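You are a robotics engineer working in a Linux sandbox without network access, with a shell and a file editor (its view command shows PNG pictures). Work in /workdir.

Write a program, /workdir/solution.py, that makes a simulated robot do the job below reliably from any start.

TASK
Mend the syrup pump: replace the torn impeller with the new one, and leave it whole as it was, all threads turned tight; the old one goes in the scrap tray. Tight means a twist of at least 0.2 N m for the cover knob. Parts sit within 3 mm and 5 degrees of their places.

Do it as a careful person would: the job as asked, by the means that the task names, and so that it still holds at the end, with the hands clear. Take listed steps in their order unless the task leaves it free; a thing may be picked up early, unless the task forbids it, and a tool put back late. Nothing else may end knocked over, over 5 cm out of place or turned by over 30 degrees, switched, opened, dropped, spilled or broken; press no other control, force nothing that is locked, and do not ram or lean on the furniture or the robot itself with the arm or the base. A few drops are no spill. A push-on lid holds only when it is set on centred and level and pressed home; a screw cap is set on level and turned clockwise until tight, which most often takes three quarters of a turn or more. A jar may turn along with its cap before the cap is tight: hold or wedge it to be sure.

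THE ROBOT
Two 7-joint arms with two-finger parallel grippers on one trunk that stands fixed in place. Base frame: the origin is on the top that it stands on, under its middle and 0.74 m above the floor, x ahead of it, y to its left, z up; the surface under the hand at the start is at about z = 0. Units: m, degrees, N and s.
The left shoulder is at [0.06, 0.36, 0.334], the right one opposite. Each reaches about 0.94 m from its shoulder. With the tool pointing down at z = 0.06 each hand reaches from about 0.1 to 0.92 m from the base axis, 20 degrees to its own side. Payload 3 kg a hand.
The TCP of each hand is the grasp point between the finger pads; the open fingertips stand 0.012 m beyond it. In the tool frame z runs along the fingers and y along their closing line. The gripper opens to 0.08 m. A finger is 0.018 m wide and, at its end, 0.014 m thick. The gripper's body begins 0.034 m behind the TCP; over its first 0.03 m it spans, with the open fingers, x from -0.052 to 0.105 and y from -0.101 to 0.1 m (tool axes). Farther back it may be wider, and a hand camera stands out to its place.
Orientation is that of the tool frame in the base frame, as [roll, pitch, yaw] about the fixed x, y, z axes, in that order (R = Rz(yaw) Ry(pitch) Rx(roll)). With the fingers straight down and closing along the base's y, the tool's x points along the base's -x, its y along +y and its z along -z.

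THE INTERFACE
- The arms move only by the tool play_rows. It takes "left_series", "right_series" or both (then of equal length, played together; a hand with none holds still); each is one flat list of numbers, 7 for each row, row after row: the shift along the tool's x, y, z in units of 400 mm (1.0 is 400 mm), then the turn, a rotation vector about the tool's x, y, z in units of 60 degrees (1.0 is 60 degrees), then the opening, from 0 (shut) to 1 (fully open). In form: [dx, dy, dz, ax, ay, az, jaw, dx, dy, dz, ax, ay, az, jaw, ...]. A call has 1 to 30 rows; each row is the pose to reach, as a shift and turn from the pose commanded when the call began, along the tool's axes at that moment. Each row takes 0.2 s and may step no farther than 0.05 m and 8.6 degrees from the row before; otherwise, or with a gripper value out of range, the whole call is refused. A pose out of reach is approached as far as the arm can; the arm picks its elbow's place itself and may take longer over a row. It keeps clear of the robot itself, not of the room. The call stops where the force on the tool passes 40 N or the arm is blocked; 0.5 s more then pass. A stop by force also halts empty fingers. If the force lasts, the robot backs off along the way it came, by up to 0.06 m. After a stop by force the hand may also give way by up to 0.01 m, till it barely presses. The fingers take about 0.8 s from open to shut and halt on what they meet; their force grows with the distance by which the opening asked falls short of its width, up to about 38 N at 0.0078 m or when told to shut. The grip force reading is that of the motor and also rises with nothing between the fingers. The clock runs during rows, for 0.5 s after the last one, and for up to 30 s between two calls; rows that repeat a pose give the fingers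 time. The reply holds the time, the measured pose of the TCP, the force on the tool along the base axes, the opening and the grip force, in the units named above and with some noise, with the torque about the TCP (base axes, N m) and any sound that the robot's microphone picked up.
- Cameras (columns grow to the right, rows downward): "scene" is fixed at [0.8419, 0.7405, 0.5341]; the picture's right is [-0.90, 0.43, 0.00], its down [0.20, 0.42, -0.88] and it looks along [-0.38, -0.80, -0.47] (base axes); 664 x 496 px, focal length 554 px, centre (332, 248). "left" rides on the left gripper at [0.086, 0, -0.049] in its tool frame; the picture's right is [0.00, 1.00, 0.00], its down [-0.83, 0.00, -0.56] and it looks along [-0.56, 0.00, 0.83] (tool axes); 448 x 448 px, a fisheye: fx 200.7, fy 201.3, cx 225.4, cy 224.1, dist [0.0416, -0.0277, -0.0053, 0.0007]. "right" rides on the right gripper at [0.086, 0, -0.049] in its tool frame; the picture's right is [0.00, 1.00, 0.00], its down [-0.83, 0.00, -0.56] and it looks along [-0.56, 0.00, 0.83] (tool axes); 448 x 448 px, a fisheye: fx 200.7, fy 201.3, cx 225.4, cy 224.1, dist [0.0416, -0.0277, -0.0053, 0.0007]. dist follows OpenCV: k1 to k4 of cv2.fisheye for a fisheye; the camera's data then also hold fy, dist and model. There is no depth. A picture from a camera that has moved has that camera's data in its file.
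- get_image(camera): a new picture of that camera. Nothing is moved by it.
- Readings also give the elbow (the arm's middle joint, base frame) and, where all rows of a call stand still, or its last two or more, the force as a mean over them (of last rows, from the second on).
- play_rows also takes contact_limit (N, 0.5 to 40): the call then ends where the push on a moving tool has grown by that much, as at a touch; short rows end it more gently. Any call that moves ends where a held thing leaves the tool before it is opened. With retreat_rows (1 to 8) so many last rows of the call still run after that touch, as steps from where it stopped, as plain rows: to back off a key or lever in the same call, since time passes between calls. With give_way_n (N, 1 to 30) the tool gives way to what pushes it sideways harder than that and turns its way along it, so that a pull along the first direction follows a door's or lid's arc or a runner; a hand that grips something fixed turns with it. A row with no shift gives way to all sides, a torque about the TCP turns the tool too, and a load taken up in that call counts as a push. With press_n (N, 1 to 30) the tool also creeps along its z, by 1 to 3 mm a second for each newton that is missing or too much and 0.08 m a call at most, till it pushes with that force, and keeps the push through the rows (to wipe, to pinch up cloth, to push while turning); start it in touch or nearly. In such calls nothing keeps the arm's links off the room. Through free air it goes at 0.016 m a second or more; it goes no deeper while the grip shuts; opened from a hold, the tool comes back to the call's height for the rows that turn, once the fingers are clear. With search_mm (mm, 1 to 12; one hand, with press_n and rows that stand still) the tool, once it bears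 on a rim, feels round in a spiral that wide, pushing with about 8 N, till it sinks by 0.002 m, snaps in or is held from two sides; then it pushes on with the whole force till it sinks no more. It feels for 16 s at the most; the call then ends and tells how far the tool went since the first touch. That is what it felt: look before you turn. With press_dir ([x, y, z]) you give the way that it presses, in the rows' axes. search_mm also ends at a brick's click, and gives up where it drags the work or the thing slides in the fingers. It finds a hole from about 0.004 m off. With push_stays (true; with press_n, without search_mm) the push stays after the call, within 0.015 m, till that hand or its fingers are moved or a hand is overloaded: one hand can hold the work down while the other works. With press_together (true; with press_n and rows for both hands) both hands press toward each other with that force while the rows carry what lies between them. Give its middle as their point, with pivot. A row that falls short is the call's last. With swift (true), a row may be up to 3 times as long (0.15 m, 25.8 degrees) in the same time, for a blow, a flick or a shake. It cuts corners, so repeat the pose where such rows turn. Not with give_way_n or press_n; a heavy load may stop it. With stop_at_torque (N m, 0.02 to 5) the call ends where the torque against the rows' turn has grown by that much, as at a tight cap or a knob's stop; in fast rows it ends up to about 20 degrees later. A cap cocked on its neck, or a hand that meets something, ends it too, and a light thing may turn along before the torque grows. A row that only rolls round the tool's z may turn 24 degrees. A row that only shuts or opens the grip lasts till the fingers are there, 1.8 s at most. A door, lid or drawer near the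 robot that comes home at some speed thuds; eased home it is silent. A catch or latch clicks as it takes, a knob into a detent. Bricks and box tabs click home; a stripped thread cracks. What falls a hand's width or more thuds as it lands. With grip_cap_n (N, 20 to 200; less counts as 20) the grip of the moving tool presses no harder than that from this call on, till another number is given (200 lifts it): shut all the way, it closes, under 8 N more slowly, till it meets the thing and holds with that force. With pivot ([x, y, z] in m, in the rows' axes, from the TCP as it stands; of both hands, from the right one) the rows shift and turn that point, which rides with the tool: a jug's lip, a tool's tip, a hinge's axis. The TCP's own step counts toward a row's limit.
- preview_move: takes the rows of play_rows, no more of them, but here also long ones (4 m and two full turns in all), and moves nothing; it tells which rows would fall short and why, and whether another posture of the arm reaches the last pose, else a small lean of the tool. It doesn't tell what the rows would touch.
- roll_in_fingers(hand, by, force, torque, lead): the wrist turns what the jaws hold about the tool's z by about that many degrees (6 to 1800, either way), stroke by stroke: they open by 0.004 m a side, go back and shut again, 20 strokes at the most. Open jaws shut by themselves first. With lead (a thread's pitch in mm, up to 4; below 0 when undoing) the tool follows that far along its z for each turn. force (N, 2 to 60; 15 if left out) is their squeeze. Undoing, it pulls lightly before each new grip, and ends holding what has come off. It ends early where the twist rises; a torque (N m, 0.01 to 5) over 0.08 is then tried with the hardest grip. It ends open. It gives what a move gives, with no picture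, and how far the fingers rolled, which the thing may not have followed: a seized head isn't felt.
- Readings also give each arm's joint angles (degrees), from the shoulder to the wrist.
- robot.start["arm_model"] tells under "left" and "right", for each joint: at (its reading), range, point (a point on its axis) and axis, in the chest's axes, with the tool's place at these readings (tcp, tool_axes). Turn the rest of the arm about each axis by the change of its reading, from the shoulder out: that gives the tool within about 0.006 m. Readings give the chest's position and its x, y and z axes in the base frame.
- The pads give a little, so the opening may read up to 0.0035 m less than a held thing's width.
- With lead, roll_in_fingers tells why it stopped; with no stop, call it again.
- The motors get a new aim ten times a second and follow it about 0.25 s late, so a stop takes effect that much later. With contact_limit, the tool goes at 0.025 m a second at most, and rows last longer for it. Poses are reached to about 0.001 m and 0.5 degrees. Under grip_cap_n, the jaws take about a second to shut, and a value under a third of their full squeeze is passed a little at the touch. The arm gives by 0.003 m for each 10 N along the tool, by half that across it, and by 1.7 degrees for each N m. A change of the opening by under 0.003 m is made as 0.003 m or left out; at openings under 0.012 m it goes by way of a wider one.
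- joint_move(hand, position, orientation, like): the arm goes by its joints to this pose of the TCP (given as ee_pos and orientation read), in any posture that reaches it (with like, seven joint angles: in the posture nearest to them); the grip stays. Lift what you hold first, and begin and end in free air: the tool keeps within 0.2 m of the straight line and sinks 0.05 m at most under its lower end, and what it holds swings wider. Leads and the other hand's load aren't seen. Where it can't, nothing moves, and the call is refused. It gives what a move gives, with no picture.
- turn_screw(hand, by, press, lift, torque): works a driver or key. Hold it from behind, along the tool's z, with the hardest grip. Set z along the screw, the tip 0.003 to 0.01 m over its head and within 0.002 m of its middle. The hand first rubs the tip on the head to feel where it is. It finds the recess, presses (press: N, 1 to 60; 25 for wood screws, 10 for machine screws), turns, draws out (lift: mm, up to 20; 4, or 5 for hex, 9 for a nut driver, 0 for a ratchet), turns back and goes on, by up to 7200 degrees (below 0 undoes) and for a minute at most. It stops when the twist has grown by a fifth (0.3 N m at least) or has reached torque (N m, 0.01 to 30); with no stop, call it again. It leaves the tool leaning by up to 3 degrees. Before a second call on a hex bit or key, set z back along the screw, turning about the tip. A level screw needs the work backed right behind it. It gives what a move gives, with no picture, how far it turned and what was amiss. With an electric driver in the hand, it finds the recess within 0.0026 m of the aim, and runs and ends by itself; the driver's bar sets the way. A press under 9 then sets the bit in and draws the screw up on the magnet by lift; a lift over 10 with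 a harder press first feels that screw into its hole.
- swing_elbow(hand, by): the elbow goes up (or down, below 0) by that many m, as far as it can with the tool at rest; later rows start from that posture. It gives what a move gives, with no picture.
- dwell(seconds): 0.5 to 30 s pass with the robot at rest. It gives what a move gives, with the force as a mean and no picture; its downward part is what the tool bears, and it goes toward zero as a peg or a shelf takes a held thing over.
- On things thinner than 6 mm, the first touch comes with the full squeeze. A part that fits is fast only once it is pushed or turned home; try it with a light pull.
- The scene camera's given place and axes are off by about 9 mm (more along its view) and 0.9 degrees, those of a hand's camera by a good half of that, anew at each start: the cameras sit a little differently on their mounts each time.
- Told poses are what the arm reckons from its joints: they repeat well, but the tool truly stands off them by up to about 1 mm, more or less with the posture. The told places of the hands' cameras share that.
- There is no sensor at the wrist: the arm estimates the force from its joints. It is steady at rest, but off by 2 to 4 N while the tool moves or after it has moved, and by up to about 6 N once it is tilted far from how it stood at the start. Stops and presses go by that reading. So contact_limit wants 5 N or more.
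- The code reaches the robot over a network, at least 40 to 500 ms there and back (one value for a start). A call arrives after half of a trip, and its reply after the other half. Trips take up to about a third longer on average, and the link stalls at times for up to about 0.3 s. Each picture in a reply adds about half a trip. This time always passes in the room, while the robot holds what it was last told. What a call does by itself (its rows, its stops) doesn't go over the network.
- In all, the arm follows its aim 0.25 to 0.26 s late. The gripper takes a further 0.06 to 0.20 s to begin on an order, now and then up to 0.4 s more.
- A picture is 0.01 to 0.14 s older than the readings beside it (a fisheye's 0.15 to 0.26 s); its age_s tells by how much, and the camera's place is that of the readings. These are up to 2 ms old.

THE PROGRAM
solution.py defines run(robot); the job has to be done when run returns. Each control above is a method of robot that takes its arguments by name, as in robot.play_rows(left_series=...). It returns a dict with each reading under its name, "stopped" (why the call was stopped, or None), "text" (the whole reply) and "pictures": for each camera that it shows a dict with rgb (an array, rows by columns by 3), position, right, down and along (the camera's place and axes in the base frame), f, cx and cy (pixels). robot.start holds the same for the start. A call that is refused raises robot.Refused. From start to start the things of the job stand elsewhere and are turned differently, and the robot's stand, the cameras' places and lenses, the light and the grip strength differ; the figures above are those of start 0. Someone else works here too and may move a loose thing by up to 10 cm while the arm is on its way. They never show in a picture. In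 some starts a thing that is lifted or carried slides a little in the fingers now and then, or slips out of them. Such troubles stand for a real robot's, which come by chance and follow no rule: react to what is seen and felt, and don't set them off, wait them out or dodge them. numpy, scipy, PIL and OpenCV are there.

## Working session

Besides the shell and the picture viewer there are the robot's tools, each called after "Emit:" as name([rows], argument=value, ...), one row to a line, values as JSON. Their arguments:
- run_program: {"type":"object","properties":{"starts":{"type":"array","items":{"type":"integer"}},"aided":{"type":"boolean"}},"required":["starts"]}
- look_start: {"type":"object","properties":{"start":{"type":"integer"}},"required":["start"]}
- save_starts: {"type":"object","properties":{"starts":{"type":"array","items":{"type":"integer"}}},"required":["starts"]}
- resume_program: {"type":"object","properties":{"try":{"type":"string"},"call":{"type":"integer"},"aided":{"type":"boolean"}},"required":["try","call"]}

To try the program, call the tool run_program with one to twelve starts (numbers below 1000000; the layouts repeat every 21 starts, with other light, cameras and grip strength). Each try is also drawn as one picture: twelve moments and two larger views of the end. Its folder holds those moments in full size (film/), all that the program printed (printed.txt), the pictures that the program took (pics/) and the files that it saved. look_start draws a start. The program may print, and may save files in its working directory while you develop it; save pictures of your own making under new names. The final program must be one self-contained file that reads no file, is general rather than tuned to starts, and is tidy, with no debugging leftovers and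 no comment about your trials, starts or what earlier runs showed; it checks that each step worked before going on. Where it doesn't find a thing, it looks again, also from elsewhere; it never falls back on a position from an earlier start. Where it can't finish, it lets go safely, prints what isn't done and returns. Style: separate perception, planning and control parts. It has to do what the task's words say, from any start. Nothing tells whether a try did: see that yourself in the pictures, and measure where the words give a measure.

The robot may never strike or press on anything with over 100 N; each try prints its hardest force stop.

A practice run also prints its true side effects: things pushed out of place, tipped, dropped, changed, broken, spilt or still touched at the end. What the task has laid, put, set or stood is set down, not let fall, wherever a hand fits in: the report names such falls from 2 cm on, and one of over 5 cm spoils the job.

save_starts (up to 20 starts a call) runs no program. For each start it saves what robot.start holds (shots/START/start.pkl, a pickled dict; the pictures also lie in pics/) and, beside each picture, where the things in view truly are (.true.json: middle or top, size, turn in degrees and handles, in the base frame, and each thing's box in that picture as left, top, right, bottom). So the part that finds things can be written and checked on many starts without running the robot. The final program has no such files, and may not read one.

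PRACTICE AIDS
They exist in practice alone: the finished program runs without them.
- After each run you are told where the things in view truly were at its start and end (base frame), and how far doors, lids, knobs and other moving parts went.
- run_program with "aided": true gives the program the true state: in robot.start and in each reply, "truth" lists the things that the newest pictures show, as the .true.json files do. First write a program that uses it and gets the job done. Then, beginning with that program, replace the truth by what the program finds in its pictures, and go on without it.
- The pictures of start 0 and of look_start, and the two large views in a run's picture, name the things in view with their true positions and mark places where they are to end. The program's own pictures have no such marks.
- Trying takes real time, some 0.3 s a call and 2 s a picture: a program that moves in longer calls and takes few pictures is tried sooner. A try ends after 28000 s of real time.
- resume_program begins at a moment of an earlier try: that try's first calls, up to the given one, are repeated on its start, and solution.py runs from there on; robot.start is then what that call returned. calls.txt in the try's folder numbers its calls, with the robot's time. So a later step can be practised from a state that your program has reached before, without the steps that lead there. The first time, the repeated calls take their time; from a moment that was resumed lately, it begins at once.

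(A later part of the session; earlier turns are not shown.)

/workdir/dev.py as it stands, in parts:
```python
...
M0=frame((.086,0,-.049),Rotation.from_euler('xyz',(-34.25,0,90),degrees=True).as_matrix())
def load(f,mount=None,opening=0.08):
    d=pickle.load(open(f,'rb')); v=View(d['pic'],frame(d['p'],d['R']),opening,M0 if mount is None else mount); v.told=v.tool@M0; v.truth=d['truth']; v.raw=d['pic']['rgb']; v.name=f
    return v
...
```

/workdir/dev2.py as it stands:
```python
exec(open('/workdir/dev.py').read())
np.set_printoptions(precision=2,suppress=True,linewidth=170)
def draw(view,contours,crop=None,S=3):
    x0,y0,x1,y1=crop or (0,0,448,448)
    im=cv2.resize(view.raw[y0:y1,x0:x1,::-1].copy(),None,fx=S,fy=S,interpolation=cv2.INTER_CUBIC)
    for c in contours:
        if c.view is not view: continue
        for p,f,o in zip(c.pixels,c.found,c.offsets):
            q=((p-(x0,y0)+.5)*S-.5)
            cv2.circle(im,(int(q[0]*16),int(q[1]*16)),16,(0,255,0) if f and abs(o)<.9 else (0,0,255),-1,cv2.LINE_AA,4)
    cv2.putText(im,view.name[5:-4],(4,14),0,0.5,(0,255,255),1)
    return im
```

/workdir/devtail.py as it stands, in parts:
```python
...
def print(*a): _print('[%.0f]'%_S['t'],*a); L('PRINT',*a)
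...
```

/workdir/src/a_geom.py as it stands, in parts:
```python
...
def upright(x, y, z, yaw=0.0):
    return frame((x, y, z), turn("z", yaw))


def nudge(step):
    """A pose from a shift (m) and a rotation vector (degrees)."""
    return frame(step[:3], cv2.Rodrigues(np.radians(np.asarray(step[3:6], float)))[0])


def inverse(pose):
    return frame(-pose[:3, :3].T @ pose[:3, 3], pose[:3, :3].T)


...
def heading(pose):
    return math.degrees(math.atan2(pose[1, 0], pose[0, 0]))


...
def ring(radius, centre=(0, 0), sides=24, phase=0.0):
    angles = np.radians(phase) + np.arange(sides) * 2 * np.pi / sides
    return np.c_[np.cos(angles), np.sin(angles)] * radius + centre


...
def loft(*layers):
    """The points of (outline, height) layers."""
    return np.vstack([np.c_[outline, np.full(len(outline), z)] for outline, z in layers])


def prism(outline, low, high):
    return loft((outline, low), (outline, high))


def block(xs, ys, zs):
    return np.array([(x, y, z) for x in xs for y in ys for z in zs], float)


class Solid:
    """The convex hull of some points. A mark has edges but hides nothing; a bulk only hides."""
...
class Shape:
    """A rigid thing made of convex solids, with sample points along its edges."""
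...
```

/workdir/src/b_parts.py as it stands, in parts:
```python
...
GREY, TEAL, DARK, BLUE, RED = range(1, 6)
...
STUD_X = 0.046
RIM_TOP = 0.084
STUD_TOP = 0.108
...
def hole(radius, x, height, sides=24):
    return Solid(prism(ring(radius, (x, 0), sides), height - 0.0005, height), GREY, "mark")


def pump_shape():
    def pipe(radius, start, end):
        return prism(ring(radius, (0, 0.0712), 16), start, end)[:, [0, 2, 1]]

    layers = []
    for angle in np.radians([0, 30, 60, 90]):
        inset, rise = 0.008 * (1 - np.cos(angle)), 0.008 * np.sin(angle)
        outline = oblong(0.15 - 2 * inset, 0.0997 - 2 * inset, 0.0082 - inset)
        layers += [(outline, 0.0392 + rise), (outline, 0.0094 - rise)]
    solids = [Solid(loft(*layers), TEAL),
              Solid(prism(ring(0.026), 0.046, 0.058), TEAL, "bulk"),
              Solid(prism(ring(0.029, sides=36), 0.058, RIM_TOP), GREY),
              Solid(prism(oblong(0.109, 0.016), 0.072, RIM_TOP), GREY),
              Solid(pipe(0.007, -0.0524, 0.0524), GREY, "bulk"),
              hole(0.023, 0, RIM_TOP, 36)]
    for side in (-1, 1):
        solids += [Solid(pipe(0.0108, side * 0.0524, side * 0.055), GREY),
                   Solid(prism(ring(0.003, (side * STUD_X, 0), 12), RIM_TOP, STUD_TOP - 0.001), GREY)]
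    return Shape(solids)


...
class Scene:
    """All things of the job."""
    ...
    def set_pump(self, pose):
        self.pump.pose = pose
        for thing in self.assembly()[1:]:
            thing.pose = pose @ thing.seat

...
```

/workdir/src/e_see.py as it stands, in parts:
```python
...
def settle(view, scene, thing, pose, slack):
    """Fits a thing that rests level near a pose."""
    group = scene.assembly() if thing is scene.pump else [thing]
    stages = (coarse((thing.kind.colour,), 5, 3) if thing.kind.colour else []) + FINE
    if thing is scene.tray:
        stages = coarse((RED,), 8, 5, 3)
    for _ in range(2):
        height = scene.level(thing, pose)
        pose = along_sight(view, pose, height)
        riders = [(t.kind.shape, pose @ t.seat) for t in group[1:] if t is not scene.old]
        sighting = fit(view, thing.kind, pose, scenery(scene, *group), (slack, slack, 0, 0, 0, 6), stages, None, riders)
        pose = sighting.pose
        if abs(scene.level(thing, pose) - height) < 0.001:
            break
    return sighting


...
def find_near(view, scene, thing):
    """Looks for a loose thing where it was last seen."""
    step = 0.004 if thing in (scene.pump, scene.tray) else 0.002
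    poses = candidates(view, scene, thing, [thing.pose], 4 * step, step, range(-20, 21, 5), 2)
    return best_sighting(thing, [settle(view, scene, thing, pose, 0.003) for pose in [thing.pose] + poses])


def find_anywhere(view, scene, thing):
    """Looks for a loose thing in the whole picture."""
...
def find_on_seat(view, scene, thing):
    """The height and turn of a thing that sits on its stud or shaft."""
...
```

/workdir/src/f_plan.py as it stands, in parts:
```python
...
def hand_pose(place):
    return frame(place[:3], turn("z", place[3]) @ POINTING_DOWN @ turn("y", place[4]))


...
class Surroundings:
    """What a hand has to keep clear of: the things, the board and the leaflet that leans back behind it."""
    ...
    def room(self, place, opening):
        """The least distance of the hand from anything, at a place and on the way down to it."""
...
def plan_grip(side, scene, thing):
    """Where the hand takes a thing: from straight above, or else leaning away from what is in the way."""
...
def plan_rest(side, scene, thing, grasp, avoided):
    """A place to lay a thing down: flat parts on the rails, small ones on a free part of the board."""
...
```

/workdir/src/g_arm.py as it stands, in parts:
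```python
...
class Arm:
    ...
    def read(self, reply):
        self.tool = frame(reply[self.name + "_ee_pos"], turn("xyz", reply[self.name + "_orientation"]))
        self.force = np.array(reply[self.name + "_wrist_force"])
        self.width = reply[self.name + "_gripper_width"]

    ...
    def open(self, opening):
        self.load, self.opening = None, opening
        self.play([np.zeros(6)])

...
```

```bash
        self.note(thing, sighting.pose)
        return near and gap(before, thing.pose) < 0.01

    def inspect_seat(self, arm, thing):
        """Looks at a thing on the pump from above it. Gives how far it stands over its seat, or None."""
        scene = self.scene
        view = arm.look()
        if not self.locate(arm, scene.pump, view):
            raise Trouble("the pump has moved")
        sighting = find_on_seat(view, scene, thing)
        if not sighting:
            return None
        seat = scene.pump.pose @ thing.seat
        rise = sighting.pose[2, 3] - seat[2, 3]
        thing.pose = upright(*seat[:2, 3], seat[2, 3] + max(rise, 0), heading(sighting.pose))
        return rise

    # Taking things

    def approach(self, arm, thing):
        """Hovers over a thing till it is seen there, and gives the place from which to grip it."""
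        arm.opening = thing.kind.opening
        for _ in range(5):
            if thing.pose is None:
                self.locate(arm, thing, arm.look())
            hover = above(plan_grip(arm.side, self.scene, thing), HOVER)
            self.travel(arm, hover)
            if thing.fitted:
                thing.fitted = self.inspect_seat(arm, thing) is not None
                if not thing.fitted:
                    thing.pose = None
                    continue
            elif not self.locate(arm, thing, arm.look()):
                continue
            place = plan_grip(arm.side, self.scene, thing)
            self.travel(arm, above(place, HOVER))
            return place
        raise Trouble(f"the {thing.name} was not seen from close by")

    def grip(self, arm, thing, place, force=FULL_GRIP):
        """Lowers the open hand to a place and shuts it on a thing."""
        if not arm.move(above(place, 0.012), place, pace=0.008, contact_limit=14):
            raise Trouble(f"the fingers met something on the way to the {thing.name}")
        self.shut_on(arm, thing, force)

    def shut_on(self, arm, thing, force=FULL_GRIP):
        arm.shut(force)
        if not -0.0055 < arm.width - thing.kind.width < 0.004:
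            raise Trouble(f"the fingers did not get hold of the {thing.name}")

    def fetch(self, arm, thing):
        """Takes a thing up, from the pump or from wherever it lies."""
        place = self.approach(arm, thing)
        if thing.fitted and thing.kind is KNOB:
            self.unscrew(arm, thing, place)
            lift = 0.012
        else:
            self.grip(arm, thing, place)
            if thing is self.scene.old and thing.fitted:
                self.scene.new.seat = turned(thing.seat, heading(thing.pose) - heading(self.scene.pump.pose @ thing.seat))
            lift = 0.045 if thing.fitted else 0.015
            arm.take(thing)
        if not arm.rise(lift, pace=0.004):
            raise Trouble(f"the {thing.name} did not come up")

    def unscrew(self, arm, knob, place):
        """Undoes a knob stroke by stroke till it follows a light pull."""
        yaws = reachable_yaws(arm.side, place, place[3], 60, 158)
        span = yaws[-1] - yaws[0]
        place = np.r_[place[:3], yaws[0], 0]
        self.travel(arm, above(place, HOVER))
        self.grip(arm, knob, place)
        for _ in range(math.ceil(9 * 360 / span)):
            arm.roll(span, PITCH * span / 360)
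            height = arm.tool[2, 3]
            arm.rise(0.003)
            if arm.tool[2, 3] - height > 0.0018:
                self.take_knob(arm, knob)
                return
            arm.rise(-0.003)
            arm.open(KNOB.opening)
            arm.roll(-span)
            self.shut_on(arm, knob)
        raise Trouble(f"the {knob.name} does not come off")

    def take_knob(self, arm, knob):
        knob.pose = upright(*knob.pose[:2, 3], arm.tool[2, 3] - KNOB.grip_height, arm.place[3])
        arm.take(knob)

    # Putting things down

    def check_grasp(self, arm, view):
        sighting = find_in_hand(view, self.scene, arm.load, arm.grasp)
        if not sighting:
            raise Trouble(f"the {arm.load.name} is not in the fingers as it should be")
        arm.grasp = inverse(view.tool) @ sighting.pose
        arm.load.pose = sighting.pose

    def lower(self, arm, place, pace=0.004):
        """Lowers the load till it bears or the place is reached, and gives how much is missing."""
        arm.move(above(place, -0.0006), pace=pace, contact_limit=9)
        arm.ease()
        return arm.tool[2, 3] - place[2]

    def release(self, arm):
        arm.open(arm.load.kind.opening)
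        arm.rise(HOVER, pace=0.02)

    def lay_down(self, arm, thing):
        """Sets the load down on the board."""
        avoided = []
        for _ in range(3):
            place = plan_rest(arm.side, self.scene, thing, arm.grasp, avoided)
            if place is None:
                break
            spot = hand_pose(place) @ arm.grasp
            self.travel(arm, above(place, 0.02))
            self.check_grasp(arm, arm.look())
            place = place_of(spot @ inverse(arm.grasp), place[3])
            self.travel(arm, above(place, 0.012))
            if self.lower(arm, place) < 0.004:
                thing.pose = upright(*thing.pose[:2, 3], spot[2, 3], heading(thing.pose))
                self.release(arm)
                return
            avoided.append(spot)
        raise Trouble(f"there is no place to lay the {thing.name} down")

    def scrap(self, arm, thing):
        """Sets the load down in the scrap tray."""
        scene = self.scene
        if scene.tray.pose is None:
            self.locate(arm, scene.tray, arm.look())
        for _ in range(4):
            target = raised(scene.tray.pose, TRAY_FLOOR)
            place, _ = plan_release(arm.side, scene, thing, arm.grasp, target, 30)
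            self.travel(arm, above(place, 0.05))
            if self.locate(arm, scene.tray, arm.look()):
                place[:2] += scene.tray.pose[:2, 3] - target[:2, 3]
                self.travel(arm, above(place, 0.025))
                if self.lower(arm, above(place, -0.002)) < 0.012:
                    thing.pose = upright(*thing.pose[:2, 3], target[2, 3], heading(thing.pose))
                    self.release(arm)
                    return
        raise Trouble("the torn impeller could not be set into the tray")

    # Fitting things to the pump

    def line_up(self, arm, thing, clearance, choose):
        """Holds the load right over its seat, and gives the hand's place with it seated."""
        scene = self.scene
        for _ in range(4):
            place = choose()
            self.travel(arm, above(place, clearance))
            view = arm.look()
            in_place = self.locate(arm, scene.pump, view)
            if not in_place:
                continue
            self.check_grasp(arm, view)
            middle = apply(arm.grasp, (0, 0, thing.kind.grip_height))
            if lean(frame(rotation=POINTING_DOWN) @ arm.grasp) > 3 or np.linalg.norm(middle) > 0.0035:
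                self.lay_down(arm, thing)
                raise Trouble(f"the {thing.name} had shifted in the fingers")
            better = choose(place[3])
            if np.linalg.norm(better[:3] - place[:3]) < 0.002 and abs(better[3:] - place[3:]).max() < 3:
                self.travel(arm, above(better, clearance - 0.004))
                return better
        raise Trouble(f"the {thing.name} could not be lined up")

    def seated_place(self, arm, thing, near_yaw=None):
        """The hand's place with the load on its seat: the roomiest one, or that nearest to a yaw."""
        seat, period = self.scene.pump.pose @ thing.seat, thing.kind.period
        if near_yaw is None:
            return plan_release(arm.side, self.scene, thing, arm.grasp, seat, period)[0]
        change = near_yaw - place_of(seat @ inverse(arm.grasp), near_yaw)[3]
        return place_of(turned(seat, change - wrap(change, period)) @ inverse(arm.grasp), near_yaw)

    def let_go_on_seat(self, arm, thing):
        """Releases the load on the pump, and gives how far it is then seen over its seat."""
        thing.fitted = True
        self.release(arm)
        rise = self.inspect_seat(arm, thing)
        if rise is None:
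            thing.fitted, thing.pose = False, None
            raise Trouble(f"the {thing.name} is not on its seat")
        return rise

    def slide_on(self, arm, thing):
        """Lowers the plate or the cover over both studs."""
        clearance = STUD_TOP - thing.seat[2, 3] + 0.009
        for _ in range(3):
            place = self.line_up(arm, thing, clearance, functools.partial(self.seated_place, arm, thing))
            if self.lower(arm, place, 0.003) < 0.005:
                if self.let_go_on_seat(arm, thing) > 0.0015:
                    raise Trouble(f"the {thing.name} does not lie flat")
                return
            arm.rise(clearance, pace=0.005)
        self.lay_down(arm, thing)
        raise Trouble(f"the {thing.name} does not go over the studs")

    def press_in(self, arm, thing):
        """Sets the new impeller on its shaft and presses it home."""
        if abs(arm.place[4]) > 3:
            self.lay_down(arm, thing)
            self.fetch(arm, thing)
        place = self.line_up(arm, thing, 0.044, functools.partial(self.seated_place, arm, thing))
        self.lower(arm, place, 0.003)
        for _ in range(4):
            before = arm.tool[2, 3]
            arm.press(30, 12)
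            if before - arm.tool[2, 3] < 0.0004:
                break
        missing = arm.tool[2, 3] - place[2]
        arm.ease()
        if missing > 0.006:
            arm.rise(0.045, pace=0.004)
            self.lay_down(arm, thing)
            raise Trouble("the new impeller does not go onto the shaft")
        if self.let_go_on_seat(arm, thing) > 0.0012:
            raise Trouble("the new impeller is not home")

    def screw_on(self, arm, knob):
        """Starts a knob on its stud, runs it down and tightens it."""
        def choose(near_yaw=None):
            seat = self.scene.pump.pose @ knob.seat
            place = np.r_[seat[:3, 3], mid_yaw(arm.side, seat[:3, 3]) + 150, 0]
            place[:3] -= hand_pose(place)[:3, :3] @ arm.grasp[:3, 3]
            return place

        seated = self.line_up(arm, knob, STUD_TOP - knob.seat[2, 3] + 0.009, choose)
        if self.lower(arm, above(seated, 0.004), 0.002) > 0.0035:
            arm.rise(0.015)
            raise Trouble(f"the {knob.name} missed its stud")
        arm.roll(-300, press_n=5)
        height = arm.tool[2, 3]
        arm.ease()
        arm.rise(0.004)
        if arm.tool[2, 3] - height > 0.002:
            raise Trouble(f"the {knob.name} did not take the thread")
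        knob.fitted = True
        arm.open(KNOB.opening)
        arm.move(np.r_[seated[:2], height, arm.place[3], 0])
        while height > seated[2] + 0.0012:
            arm.roll(300)
            self.shut_on(arm, knob, TIGHTENING_GRIP)
            arm.roll(-300, -PITCH * 300 / 360)
            arm.open(KNOB.opening)
            height -= PITCH * 300 / 360
        arm.rise(HOVER, pace=0.02)
        self.tighten(arm, knob)

    def tighten(self, arm, knob):
        """Turns a knob with a measured grip till it is seen to stay behind the fingers."""
        before = None
        for _ in range(10):
            rise = self.inspect_seat(arm, knob)
            if rise is None:
                raise Trouble(f"the {knob.name} is not on its stud")
            yaw = heading(knob.pose)
            if before is not None and abs(wrap(yaw - before, 60)) < 10:
                if rise > 0.0015:
                    raise Trouble(f"the {knob.name} jams before it is down")
                return
            point = apply(knob.pose, (0, 0, KNOB.grip_height))
            place = np.r_[point, reachable_yaws(arm.side, point, yaw, 60, 158)[-1], 0]
            self.travel(arm, above(place, HOVER))
            self.grip(arm, knob, place, TIGHTENING_GRIP)
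            arm.roll(-210, -min(max(rise, 0), PITCH / 2))
            arm.open(KNOB.opening)
            arm.rise(HOVER, pace=0.02)
            before = yaw
        raise Trouble(f"the {knob.name} does not get tight")

    # The whole job

    def transfer(self, arm, thing, deliver):
        """Fetches a thing and delivers it, beginning again when something goes wrong."""
        for attempt in range(ATTEMPTS):
            try:
                if arm.load is not thing:
                    self.fetch(arm, thing)
                deliver(arm, thing)
                return
            except Trouble as trouble:
                print(f"{trouble}; trying again" if attempt < ATTEMPTS - 1 else trouble)
                self.recover(arm, thing)
        raise Trouble(f"gave up on the {thing.name}")

    def recover(self, arm, thing):
        if not arm.load:
            arm.open(max(arm.width, thing.kind.opening))
            if not thing.fitted and thing.pose is not None:
                thing.pose = upright(*thing.pose[:2, 3], self.scene.level(thing, thing.pose), heading(thing.pose))
        arm.rise(0.03)

    def mend(self):
        scene, left, right = self.scene, self.left, self.right
        shell = scene.knobs + [scene.cover, scene.plate]
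        steps = [(right, thing, self.lay_down, f"taking off the {thing.name}") for thing in shell]
        steps += [(left, scene.old, self.scrap, "scrapping the torn impeller"),
                  (left, scene.new, self.press_in, "fitting the new impeller")]
        steps += [(right, thing, self.screw_on if thing.kind is KNOB else self.slide_on,
                   f"putting back the {thing.name}") for thing in shell[::-1]]
        self.to_do = [words for *_, words in steps]
        working, surveyed = None, []
        for arm, thing, deliver, words in steps:
            if arm is not working:
                self.park(left if arm is right else right)
                working = arm
            if arm not in surveyed:
                self.survey(arm)
                surveyed.append(arm)
            self.transfer(arm, thing, deliver)
            self.to_do.remove(words)

    def finish(self):
        """Sets down whatever is still held and takes the hands away."""
        for arm in (self.right, self.left):
            try:
                if arm.load:
                    self.lay_down(arm, arm.load)
                self.park(arm)
            except Trouble as trouble:
                print(trouble)


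def run(robot):
    job = Job(robot)
    try:
        job.mend()
    except (Trouble, robot.Refused) as trouble:
        print(trouble)
    job.finish()
    print("Not done: " + ", ".join(job.to_do) if job.to_do else "The pump is mended.")
E
cat > devtail.py <<'E'


# ---- development logging ----
import pickle, traceback, time as _time
_log=open('log.txt','w'); _S={'t':0,'n':0,'calls':0,'truth':None}
def L(*a): _log.write(' '.join(str(x) for x in a)+'\n'); _log.flush()
def P5(p): return '(%.1f %.1f %.1f y%.1f t%.1f)'%(p[0]*1e3,p[1]*1e3,p[2]*1e3,p[3],p[4])
def PP(T): return 'None' if T is None else '(%.1f %.1f %.1f y%.1f l%.1f)'%(*(T[:3,3]*1e3),heading(T),lean(T))
_print=print
def print(*a): _print('[%.0f]'%_S['t'],*a); L('PRINT',*a)
class _Robot:
    def __init__(s,r): s.r=r; s.start=r.start; s.Refused=r.Refused
    def play_rows(s,**k):
        r=s.r.play_rows(**k); h='left' if 'left_series' in k else 'right'; _S['t']=r['time']; _S['calls']+=1
        ex=[l for l in r['text'].split('\n') if any(w in l for w in('sound','reach','heard','thud','click','crack'))]
        L('  #%d %.1f %s rows%d'%(_S['calls'],r['time'],h[0],len(k[h+'_series'])//7),{a:b for a,b in k.items() if 'series' not in a} or '',P5(place_of(frame(r[h+'_ee_pos'],turn('xyz',r[h+'_orientation'])),90 if h=='right' else -90)),'F',r[h+'_wrist_force'],'Tz',r[h+'_ft_torque'][2],'w',r[h+'_gripper_width'],r[h+'_grip_force'],r['stopped'] or '',' '.join(ex)[:200])
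        return r
    def get_image(s,**k):
        r=s.r.get_image(**k); _S['calls']+=1; _S['pic']=r['pictures'][k['camera']]; _S['truth']=r.get('truth'); return r
    def __getattr__(s,n): return getattr(s.r,n)
_look=Arm.look
def _l(s):
    v=_look(s); _S['n']+=1; v.n=_S['n']
    pickle.dump({'pic':_S['pic'],'tool':v.tool,'opening':v.opening,'mount':v.mount,'truth':_S['truth'],'load':s.load and s.load.name,'grasp':s.grasp,'scene':{t.name:(t.pose,t.fitted) for t in _S['job'].scene.things}},open('v%03d.pkl'%_S['n'],'wb'))
    L('  #%d LOOK v%03d'%(_S['calls'],_S['n'])); return v
Arm.look=_l
def _tr(thing,pose):
    n={'cover':'pump cover','pump':'syrup pump'}.get(thing.name,'cover knob' if 'knob' in thing.name else thing.name)
    c=[t for t in _S['truth'] or [] if t['name']==n and 'centre' in t]
    if not c: return ''
    m=apply(pose,(0,0,c[0]['size'][2]/2 if pose is None else {'syrup pump':.054}.get(n,thing.kind.height/2))); t=min(c,key=lambda t:np.linalg.norm(t['centre']-m))
    return 'ERR %s yaw %.1f truetilt %s'%(((m-t['centre'])*1e3).round(1).tolist(),wrap(heading(pose)-t['yaw']-(30 if thing.kind.period==60 else 0),thing.kind.period),t.get('tilt'))
def _wrapfind(name):
    f=globals()[name]
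    def g(view,scene,thing,*a):
        t0=_time.process_time(); s=f(view,scene,thing,*a)
        L('    ',name,'v%03d'%view.n,thing.name,*(('e%.2f c%.2f s%.2f'%(s.edges,s.colour,s.seen),PP(s.pose),_tr(thing,s.pose)) if s else ('NONE',)),'%.1fs'%(_time.process_time()-t0),*(['change',((inverse(view.tool)@s.pose)[:3,3]*1e3-a[0][:3,3]*1e3).round(1),'lean %.1f'%lean(frame(rotation=POINTING_DOWN)@inverse(view.tool)@s.pose)] if s and name=='find_in_hand' else []))
        return s
    globals()[name]=g
for _n in [n for n in list(globals()) if n.startswith('find_') and n not in('find_board','find_rails')]: _wrapfind(_n)
def _wrapm(name):
    f=getattr(Job,name)
    def g(s,*a,**k):
        L(name.upper(),*[x.name for x in a if hasattr(x,'name')]); r=f(s,*a,**k)
        if name=='survey': L('   surveyed',{t.name:PP(t.pose) for t in s.scene.things if not t.fitted})
        return r
    setattr(Job,name,g)
for _n in ('survey','fetch','lay_down','scrap','slide_on','press_in','screw_on','tighten','recover','stand_up'):
    if hasattr(Job,_n): _wrapm(_n)
_init=Job.__init__
def _i(s,r): _init(s,r); _S['job']=s
Job.__init__=_i
_run=run
def run(robot):
    try: _run(_Robot(robot))
    except Exception: L(traceback.format_exc()); _print(traceback.format_exc()[-900:])
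E
cat > build.sh <<'E'
#!/bin/bash
cd /workdir
python3 - "$@" <<'P'
import sys,glob
parts=[open('src/head.py').read().rstrip()]+[open(f).read().strip() for f in sorted(glob.glob('src/?_*.py'))]
s='\n\n\n'.join(parts)+'\n'
open('clean.py','w').write(s)
for a in sys.argv[1:]: s+=open(a).read()
open('solution.py','w').write(s)
P
python3 -c "import ast;ast.parse(open('solution.py').read())"
E
chmod +x build.sh; ./build.sh devtail.py && cd /tmp && python3 -c "
import time;t=time.time();exec(open('/workdir/clean.py').read());print(time.time()-t,[len(k.shape.skin) for k in (PUMP,KNOB,TRAY,COVER)],time.time()-t)"
```

```text
0.41755151748657227 [3137, 178, 1094, 587] 0.5044422149658203
```

```bash
cd /workdir && python3 - <<'E'
s=open('src/b_parts.py').read()
a=s.index("    solids = [Solid(loft(*layers), TEAL),"); b=s.index("    return Shape(solids)")
s=s[:a]+'''    outer, inner = ring(0.029, sides=18), ring(0.0233, sides=18)
    solids = [Solid(loft(*layers), TEAL),
              Solid(prism(ring(0.026), 0.046, 0.058), TEAL, "bulk"),
              Solid(prism(outer, 0.058, 0.064), GREY, "bulk"),
              hole(0.029, 0, RIM_TOP, 36), hole(0.023, 0, RIM_TOP, 36)]
    solids += [Solid(prism(np.array([outer[k - 1], outer[k], inner[k - 1], inner[k]]), 0.064, RIM_TOP), GREY, "bulk")
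               for k in range(18)]
    for side in (-1, 1):
        solids += [Solid(block((side * 0.026, side * 0.0545), (-0.008, 0.008), (0.072, RIM_TOP)), GREY),
                   Solid(pipe(0.007, side * 0.026, side * 0.0524), GREY, "bulk"),
                   Solid(pipe(0.0108, side * 0.0524, side * 0.055), GREY),
                   Solid(prism(ring(0.003, (side * STUD_X, 0), 12), RIM_TOP, STUD_TOP - 0.001), GREY)]
'''+s[b:]
open('src/b_parts.py','w').write(s)
s=open('src/e_see.py').read()
s=s.replace("for t in group[1:] if t is not scene.old]","for t in group[1:] if t.kind.period == 180]")
open('src/e_see.py','w').write(s)
E
./build.sh devtail.py && python3 - <<'E'
exec(open('/workdir/dev2.py').read())
exec(open('/workdir/src/f_plan.py').read())
m=M0@nudge(pickle.load(open('m0r.pkl','rb')))
sc=Scene(); sc.set_pump(upright(.525,.02,.008,90)); sc.board.pose=upright(.535,.02,.008,90); sc.rails.pose=sc.board.pose
def show(n,s): print(n,s and (round(s.edges,2),round(s.colour,2),round(s.seen,2),s.pose[:3,3]*1000,round(heading(s.pose),1)))
for k in sc.knobs: k.fitted=False; k.pose=None
v=load('runs/006_start0/d0.pkl',m); t=time.time(); show('pump',find_near(v,sc,sc.pump)); show('cover',find_on_seat(v,sc,sc.cover)); print(time.time()-t)
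for k in sc.knobs: s=find_anywhere(v,sc,k); show('knob',s); k.pose=s.pose
print(time.time()-t)
sc.cover.fitted=False; sc.cover.pose=None
v=load('runs/006_start0/e0.pkl',m); show('pump',find_near(v,sc,sc.pump)); show('plate',find_on_seat(v,sc,sc.plate)); show('cover not there',find_on_seat(v,sc,sc.cover))
sc.plate.fitted=False; sc.plate.pose=None
for n in('f0','f1','f2'):
    v=load(f'runs/006_start0/{n}.pkl',m); show('pump',find_near(v,sc,sc.pump)); show('old',find_on_seat(v,sc,sc.old))
t=time.time()
for th in (sc.plate,sc.cover,sc.tray,sc.new): s=find_anywhere(v,sc,th); show(th.name,s); th.pose=s and s.pose; print(time.time()-t)
v=load('runs/006_start0/e8.pkl',m)
for th in (sc.plate,sc.cover): show(th.name,find_near(v,sc,th))
for xy,yaw in (((-90,4),-88),((-141,74),156),((97,-6),165),((-94,-26),106),((42,115),-33),((-72,127),0)):
    sc.new.pose=upright(.525+xy[0]/1e3,.02+xy[1]/1e3,.008,yaw+30); t=time.time(); p=plan_grip(1,sc,sc.new); print(xy,p,Surroundings(sc,sc.new).room(p,.034)*1000,time.time()-t)
g=inverse(hand_pose((0,0,.0325,0,0)))
for k in sc.knobs: k.pose=None
for k in sc.knobs: p=plan_rest(-1,sc,k,g,[]); print(p*[1e3,1e3,1e3,1,1]); k.pose=hand_pose(p)@g
E
```

```text
pump (np.float64(0.9), 1.0, np.float64(0.97), array([525.05,  20.07,   8.  ]), 90.1)
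cover (np.float64(0.9), 1.0, np.float64(0.97), array([525.01,  20.01, 100.15]), 90.1)
0.23552155494689941
knob (np.float64(0.84), 1.0, np.float64(1.0), array([ 581.23, -100.38,    8.  ]), 28.9)
knob (np.float64(0.83), 1.0, np.float64(1.0), array([ 500.26, -100.44,    8.  ]), 31.2)
3.0977306365966797
pump (np.float64(0.86), 1.0, np.float64(0.96), array([525.26,  20.89,   8.  ]), 90.1)
plate (np.float64(0.93), 1.0, np.float64(0.92), array([525.1 ,  20.26,  92.93]), 90.1)
cover not there None
pump (np.float64(0.85), 1.0, np.float64(1.0), array([525.34,  19.52,   8.  ]), 90.0)
old (np.float64(0.72), 0.95, np.float64(0.78), array([525.18,  20.  ,  71.3 ]), 119.8)
pump (np.float64(0.75), 1.0, np.float64(1.0), array([524.19,  19.67,   8.  ]), 89.8)
old (np.float64(0.7), 0.87, np.float64(0.82), array([525.02,  19.85,  71.35]), 120.0)
pump (np.float64(0.79), 1.0, np.float64(1.0), array([524.14,  20.41,   8.  ]), 90.0)
old (np.float64(0.72), 1.0, np.float64(1.0), array([524.72,  20.11,  72.57]), 120.2)
wear plate (np.float64(0.86), 1.0, np.float64(1.0), array([ 529.29, -179.74,   15.  ]), 90.6)
6.57998251914978
cover (np.float64(0.65), 1.0, np.float64(1.0), array([ 529.3 , -179.74,   15.  ]), 90.6)
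13.195744752883911
scrap tray (np.float64(0.62), 1.0, np.float64(1.0), array([533.73, 306.07,   8.  ]), 89.2)
14.291809558868408
new impeller (np.float64(0.87), 1.0, np.float64(1.0), array([416.12, 158.83,   8.  ]), 6.7)
16.100564002990723
wear plate (np.float64(0.94), 1.0, np.float64(0.86), array([ 529.1 , -181.15,   15.  ]), 90.1)
cover (np.float64(0.73), 1.0, np.float64(0.98), array([ 529.09, -181.15,   15.  ]), 90.1)
(-90, 4) [   0.44    0.02    0.04 -178.     20.  ] 0.6299040009943996 0.21891212463378906
(-141, 74) [   0.38    0.09    0.04 -174.      0.  ] 5.709618610757 0.013563156127929688
(97, -6) [ 0.62  0.01  0.04 15.   30.  ] 15.04540059519624 0.1228170394897461
(-94, -26) [   0.43   -0.01    0.04 -164.     20.  ] 3.268770026944354 0.13368964195251465
(42, 115) [   0.57    0.14    0.04 -123.      0.  ] 15.257296551209103 0.018384695053100586
(-72, 127) [  0.45   0.15   0.04 -90.     0.  ] 20.300000000000004 0.01695108413696289
[ 455.  -140.    40.5   60.     0. ]
[ 455.  -100.    40.5   90.     0. ]
```

```bash
cd /workdir && cat build.sh && wc -l src/*.py && cat src/head.py src/a_geom.py src/b_parts.py
```

```text
#!/bin/bash
cd /workdir
python3 - "$@" <<'P'
import sys,glob
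parts=[open('src/head.py').read().rstrip()]+[open(f).read().strip() for f in sorted(glob.glob('src/?_*.py'))]
s='\n\n\n'.join(parts)+'\n'
open('clean.py','w').write(s)
for a in sys.argv[1:]: s+=open(a).read()
open('solution.py','w').write(s)
P
python3 -c "import ast;ast.parse(open('solution.py').read())"
  184 src/a_geom.py
  165 src/b_parts.py
   74 src/c_view.py
  129 src/d_fit.py
  220 src/e_see.py
  117 src/f_plan.py
  120 src/g_arm.py
  415 src/h_job.py
   11 src/head.py
 1435 total
"""Mends the syrup pump: takes it apart, scraps the torn impeller, fits the new one and closes it again."""

import functools
import math

import cv2
import numpy as np
from scipy.spatial import ConvexHull
from scipy.spatial.transform import Rotation


# ---------------------------------------------------------------------------
# Geometry
# ---------------------------------------------------------------------------

UP = np.array([0.0, 0.0, 1.0])


def frame(position=(0, 0, 0), rotation=None):
    """A 4 x 4 pose from a position and a rotation matrix."""
    pose = np.eye(4)
    pose[:3, 3] = position
    if rotation is not None:
        pose[:3, :3] = rotation
    return pose


def turn(axis, degrees):
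    return Rotation.from_euler(axis, degrees, degrees=True).as_matrix()


def upright(x, y, z, yaw=0.0):
    return frame((x, y, z), turn("z", yaw))


def nudge(step):
    """A pose from a shift (m) and a rotation vector (degrees)."""
    return frame(step[:3], cv2.Rodrigues(np.radians(np.asarray(step[3:6], float)))[0])


def inverse(pose):
    return frame(-pose[:3, :3].T @ pose[:3, 3], pose[:3, :3].T)


def apply(pose, points):
    return np.asarray(points, float) @ pose[:3, :3].T + pose[:3, 3]


def shifted(pose, shift):
    """The pose moved along the base's axes."""
    return frame(shift) @ pose


def raised(pose, height):
    return shifted(pose, (0, 0, height))


def unit(vectors):
    return vectors / np.maximum(np.linalg.norm(vectors, axis=-1, keepdims=True), 1e-12)


def wrap(angle, period=360.0):
    return (angle + period / 2) % period - period / 2


def heading(pose):
    return math.degrees(math.atan2(pose[1, 0], pose[0, 0]))


def lean(pose):
    """The angle between a pose's z axis and the vertical."""
    return math.degrees(math.acos(np.clip(pose[2, 2], -1, 1)))


def gap(a, b):
    """The level distance between two poses."""
    return float(np.linalg.norm(a[:2, 3] - b[:2, 3]))


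def ring(radius, centre=(0, 0), sides=24, phase=0.0):
    angles = np.radians(phase) + np.arange(sides) * 2 * np.pi / sides
    return np.c_[np.cos(angles), np.sin(angles)] * radius + centre


def oblong(length, width, corner=0.0):
    """The outline of a rectangle with rounded corners."""
    corners = [(i * (length / 2 - corner), j * (width / 2 - corner)) for i in (-1, 1) for j in (-1, 1)]
    return np.vstack([ring(corner, c, 16) for c in corners]) if corner else np.array(corners)


def loft(*layers):
    """The points of (outline, height) layers."""
    return np.vstack([np.c_[outline, np.full(len(outline), z)] for outline, z in layers])


def prism(outline, low, high):
    return loft((outline, low), (outline, high))


def block(xs, ys, zs):
    return np.array([(x, y, z) for x in xs for y in ys for z in zs], float)


class Solid:
    """The convex hull of some points. A mark has edges but hides nothing; a bulk only hides."""

    def __init__(self, points, colour, role="body"):
        self.hull = ConvexHull(points)
        self.corners = self.hull.points[self.hull.vertices]
        self.planes = np.unique(self.hull.equations.round(7), axis=0)
        self.colour, self.role = colour, role
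        self.centre = self.corners.mean(0)
        self.radius = np.linalg.norm(self.corners - self.centre, axis=1).max()

    def edges(self, spacing):
        """Rows of point, direction, both faces' normals and the length that the point stands for."""
        hull, rows = self.hull, []
        for i, neighbours in enumerate(hull.neighbors):
            for j in neighbours[neighbours > i]:
                first, second = hull.equations[i, :3], hull.equations[j, :3]
                if first @ second < 0.9999:
                    a, b = hull.points[np.intersect1d(hull.simplices[i], hull.simplices[j])]
                    length = np.linalg.norm(b - a)
                    count = max(1, round(length / spacing))
                    rows += [np.r_[a + (b - a) * (k + 0.5) / count, (b - a) / length, first, second, length / count]
                             for k in range(count)]
        return np.array(rows)

    def skin(self, spacing):
        """Points all over the surface."""
        points = []
        for a, b, c in self.hull.points[self.hull.simplices]:
            count = math.ceil(np.linalg.norm([b - a, c - a, c - b], axis=1).max() / spacing)
            u, v = np.triu_indices(count + 1)
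            points.append(a + np.outer(u, b - a) / count + np.outer(count - v, c - a) / count)
        return np.vstack(points)

    def entry(self, origin, rays):
        """How far each unit ray runs before it enters."""
        result = np.full(len(rays), np.inf)
        offset = self.centre - origin
        near = offset @ offset - (rays @ offset) ** 2 < self.radius ** 2
        if near.any():
            slope = rays[near] @ self.planes[:, :3].T
            slope[slope == 0] = 1e-12
            run = -(self.planes[:, :3] @ origin + self.planes[:, 3]) / slope
            enter = np.where(slope < 0, run, -np.inf).max(1)
            leave = np.where(slope > 0, run, np.inf).min(1)
            result[near] = np.where((enter < leave) & (enter > 0), enter, np.inf)
        return result

    def distance(self, points):
        """A lower bound of each point's distance; negative inside."""
        return (points @ self.planes[:, :3].T + self.planes[:, 3]).max(1)


class Shape:
    """A rigid thing made of convex solids, with sample points along its edges."""

    def __init__(self, solids, spacing=0.002):
        self.solids = solids
        self.bodies = [s for s in solids if s.role != "mark"]
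        rows = []
        for solid in solids:
            if solid.role != "bulk":
                edges = solid.edges(spacing)
                rows.append(edges[edges[:, 2] > solid.centre[2]] if solid.role == "mark"
                            else edges[self.exposed(solid, edges)])
        rows = np.vstack(rows) if rows else np.zeros((0, 13))
        self.points, self.tangents, self.first, self.second = (rows[:, k:k + 3] for k in (0, 3, 6, 9))
        self.lengths = rows[:, 12]
        self.sharp = (self.first * self.second).sum(1) < 0.6
        self.corners = np.vstack([s.corners for s in self.bodies])

    def skin(self):
        points = np.vstack([s.skin(0.004) for s in self.bodies])
        return points[np.unique((points / 0.005).round(), axis=0, return_index=True)[1]]

    def exposed(self, solid, edges):
        """Which edges of a solid are neither buried in the others nor flush with them."""
        others = [s for s in self.bodies if s is not solid]
        points, first, second = edges[:, :3], edges[:, 6:9], edges[:, 9:12]
        one, two, both = (np.any([s.distance(points + 2e-4 * way) < 0 for s in others] or [points[:, 0] > 9], axis=0)
                          for way in (first - second, second - first, first + second))
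        return ~(one & two) & ((one == two) | both)

    def outline(self, eye):
        """Indices of the edge points that face an eye."""
        sight = eye - self.points
        first, second = (self.first * sight).sum(1) > 0, (self.second * sight).sum(1) > 0
        return np.flatnonzero((first != second) | (self.sharp & first))

    def distance(self, points):
        return np.min([s.distance(points) for s in self.bodies], axis=0)
# ---------------------------------------------------------------------------
# The parts. Each frame lies under the part's middle; jaws close along its y.
# ---------------------------------------------------------------------------

GREY, TEAL, DARK, BLUE, RED = range(1, 6)

WORK_X, WORK_Y = (0.26, 0.74), (-0.48, 0.48)
BOARD_TOP = 0.008
RAIL_TOP = 0.007
RAIL_PLACES = ((-0.2, 0.0), (-0.2, -0.1))
STUD_X = 0.046
RIM_TOP = 0.084
STUD_TOP = 0.108
PITCH = 0.001
TRAY_FLOOR = 0.004
FLANGE = np.vstack([ring(0.029, sides=48), ring(0.012, (STUD_X, 0)), ring(0.012, (-STUD_X, 0))])


def spun(outline, degrees):
    return outline @ turn("z", degrees)[:2, :2].T


def hole(radius, x, height, sides=24):
    return Solid(prism(ring(radius, (x, 0), sides), height - 0.0005, height), GREY, "mark")


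def pump_shape():
    def pipe(radius, start, end):
        return prism(ring(radius, (0, 0.0712), 16), start, end)[:, [0, 2, 1]]

    layers = []
    for angle in np.radians([0, 30, 60, 90]):
        inset, rise = 0.008 * (1 - np.cos(angle)), 0.008 * np.sin(angle)
        outline = oblong(0.15 - 2 * inset, 0.0997 - 2 * inset, 0.0082 - inset)
        layers += [(outline, 0.0392 + rise), (outline, 0.0094 - rise)]
    outer, inner = ring(0.029, sides=18), ring(0.0233, sides=18)
    solids = [Solid(loft(*layers), TEAL),
              Solid(prism(ring(0.026), 0.046, 0.058), TEAL, "bulk"),
              Solid(prism(outer, 0.058, 0.064), GREY, "bulk"),
              hole(0.029, 0, RIM_TOP, 36), hole(0.023, 0, RIM_TOP, 36)]
    solids += [Solid(prism(np.array([outer[k - 1], outer[k], inner[k - 1], inner[k]]), 0.064, RIM_TOP), GREY, "bulk")
               for k in range(18)]
    for side in (-1, 1):
        solids += [Solid(block((side * 0.026, side * 0.0545), (-0.008, 0.008), (0.072, RIM_TOP)), GREY),
                   Solid(pipe(0.007, side * 0.026, side * 0.0524), GREY, "bulk"),
                   Solid(pipe(0.0108, side * 0.0524, side * 0.055), GREY),
                   Solid(prism(ring(0.003, (side * STUD_X, 0), 12), RIM_TOP, STUD_TOP - 0.001), GREY)]
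    return Shape(solids)


def knob_shape():
    lobes = np.vstack([ring(0.0056, (0.0093, 0), 12), ring(0.0056, (-0.0093, 0), 12), [(0, 0.0125), (0, -0.0125)]])
    heads = [loft((o, 0.0216), (o, 0.030), (o * 0.905, 0.032)) for o in (spun(lobes, a) for a in (0, 60, 120))]
    return Shape([Solid(prism(ring(0.0082, sides=16), 0, 0.003), GREY),
                  Solid(loft((ring(0.0082, sides=16), 0.003), (ring(0.0087, sides=16), 0.0216)), DARK)]
                 + [Solid(head, DARK) for head in heads], 0.0015)


def impeller_shape(colour):
    blades = [Solid(prism(spun(oblong(0.0412, 0.003), a), 0, 0.019), colour) for a in (30, 90, 150)]
    return Shape([Solid(prism(ring(0.0089), 0, 0.036), colour), hole(0.0042, 0, 0.036, 6)] + blades, 0.0015)


def rails_shape():
    return Shape([Solid(prism(oblong(0.004, 0.06) + (x + side * 0.025, y), 0, RAIL_TOP), GREY)
                  for x, y in RAIL_PLACES for side in (-1, 1)], 0.003)


class Kind:
    """What a sort of thing looks like and how it is held."""

    def __init__(self, shape, colour, period, grip_height=0.0, width=0.0, opening=0.08):
        self.shape, self.colour, self.period = shape, colour, period
        self.grip_height, self.width, self.opening = grip_height, width, opening
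        self.radius = np.linalg.norm(shape.corners[:, :2], axis=1).max()
        self.height = shape.corners[:, 2].max()
        self.least_score, self.good_score = 0.45, 0.68


STUD_HOLES = [hole(0.004, STUD_X, 0.008), hole(0.004, -STUD_X, 0.008)]
BOSS = loft((ring(0.016), 0.008), (ring(0.016), 0.024), (ring(0.014), 0.026))

BOARD = Kind(Shape([Solid(prism(oblong(0.72, 0.3294, 0.012), -0.008, 0), GREY)], 0.006), GREY, 180)
RAILS = Kind(rails_shape(), None, 360)
PUMP = Kind(pump_shape(), TEAL, 180)
TRAY = Kind(Shape([Solid(prism(oblong(0.1, 0.09, 0.012), 0, 0.024), RED)], 0.003), RED, 180)
KNOB = Kind(knob_shape(), DARK, 60, 0.0325, 0.028, 0.042)
COVER = Kind(Shape([Solid(prism(FLANGE, 0, 0.008), GREY), Solid(BOSS, GREY)] + STUD_HOLES),
             None, 180, 0.023, 0.032, 0.05)
PLATE = Kind(Shape([Solid(prism(FLANGE, 0, 0.008), GREY), hole(0.0105, 0, 0.008)] + STUD_HOLES),
             None, 180, 0.011, 0.058, 0.074)
OLD_IMPELLER = Kind(impeller_shape(DARK), DARK, 60, 0.0335, 0.016, 0.03)
NEW_IMPELLER = Kind(impeller_shape(BLUE), BLUE, 60, 0.0335, 0.016, 0.034)

PAD = Shape([Solid(np.vstack([block((-0.009, 0.009), (0.0002, 0.009), (-0.0056,)),
                              block((-0.009, 0.009), (-0.0002, 0.0095), (0.0094,))]), DARK)], 0.0015)
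FINGER = Shape([Solid(block((-0.009, 0.0088), (0.0096, 0.015), (0.009, -0.007)), GREY, "bulk"),
                Solid(np.vstack([block((-0.009, 0.009), (0.008, 0.016), (-0.007,)),
                                 block((-0.011, 0.011), (0.017, 0.028), (-0.024,))]), GREY, "bulk"),
                Solid(block((-0.011, 0.011), (0.012, 0.028), (-0.024, -0.04)), GREY, "bulk")])


def finger_frames(opening):
    """Where both fingers' faces lie in the tool's frame."""
    return [frame((0, opening / 2, 0)), frame((0, -opening / 2, 0), turn("z", 180))]


class Thing:
    """One thing of the job and where it was last known to be. seat is its place in the pump's frame."""

    def __init__(self, name, kind, seat=None, fitted=False):
        self.name, self.kind, self.seat, self.fitted = name, kind, seat, fitted
        self.pose = None

    @property
    def body(self):
        return self.kind.shape, self.pose


class Scene:
    """All things of the job."""

    def __init__(self):
        self.board, self.rails = Thing("board", BOARD), Thing("rails", RAILS)
        self.pump, self.tray = Thing("pump", PUMP), Thing("scrap tray", TRAY)
        self.old = Thing("torn impeller", OLD_IMPELLER, upright(0, 0, 0.064, 30), True)
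        self.new = Thing("new impeller", NEW_IMPELLER, upright(0, 0, 0.064, 30))
        self.plate = Thing("wear plate", PLATE, upright(0, 0, RIM_TOP), True)
        self.cover = Thing("cover", COVER, upright(0, 0, RIM_TOP + 0.008), True)
        self.knobs = [Thing(f"{name} knob", KNOB, upright(side * STUD_X, 0, RIM_TOP + 0.016, 30), True)
                      for name, side in (("right", -1), ("left", 1))]
        self.things = [self.board, self.rails, self.pump, self.tray, self.old, self.new,
                       self.plate, self.cover] + self.knobs

    def assembly(self):
        """The pump and all that is fitted to it."""
        return [self.pump] + [t for t in self.things if t.fitted]

    def set_pump(self, pose):
        self.pump.pose = pose
        for thing in self.assembly()[1:]:
            thing.pose = pose @ thing.seat

    def others(self, *things):
        return [t for t in self.things if t.pose is not None and t not in things]

    def level(self, thing, pose):
        """The height of what a loose thing rests on at that place."""
        if thing is self.pump or self.board.pose is None:
            return self.pump.pose[2, 3] if self.pump.pose is not None else BOARD_TOP
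        top = self.board.pose[2, 3]
        if thing is not self.tray and self.in_tray(pose):
            return top + TRAY_FLOOR
        if self.rails.pose is not None and thing is not self.tray:
            points = apply(inverse(pose) @ self.rails.pose, RAILS.shape.points) * (1, 1, 0) + (0, 0, 0.001)
            if (thing.kind.shape.distance(points) < 0).sum() > 8:
                return top + RAIL_TOP
        x, y, _ = apply(inverse(self.board.pose), pose[:3, 3])
        return top if BOARD.shape.distance(np.array([[x, y, -0.004]]))[0] < 0 else top - BOARD_TOP

    def in_tray(self, pose):
        if self.tray.pose is None:
            return False
        x, y, _ = apply(inverse(self.tray.pose), pose[:3, 3])
        return abs(x) < 0.047 and abs(y) < 0.042
```

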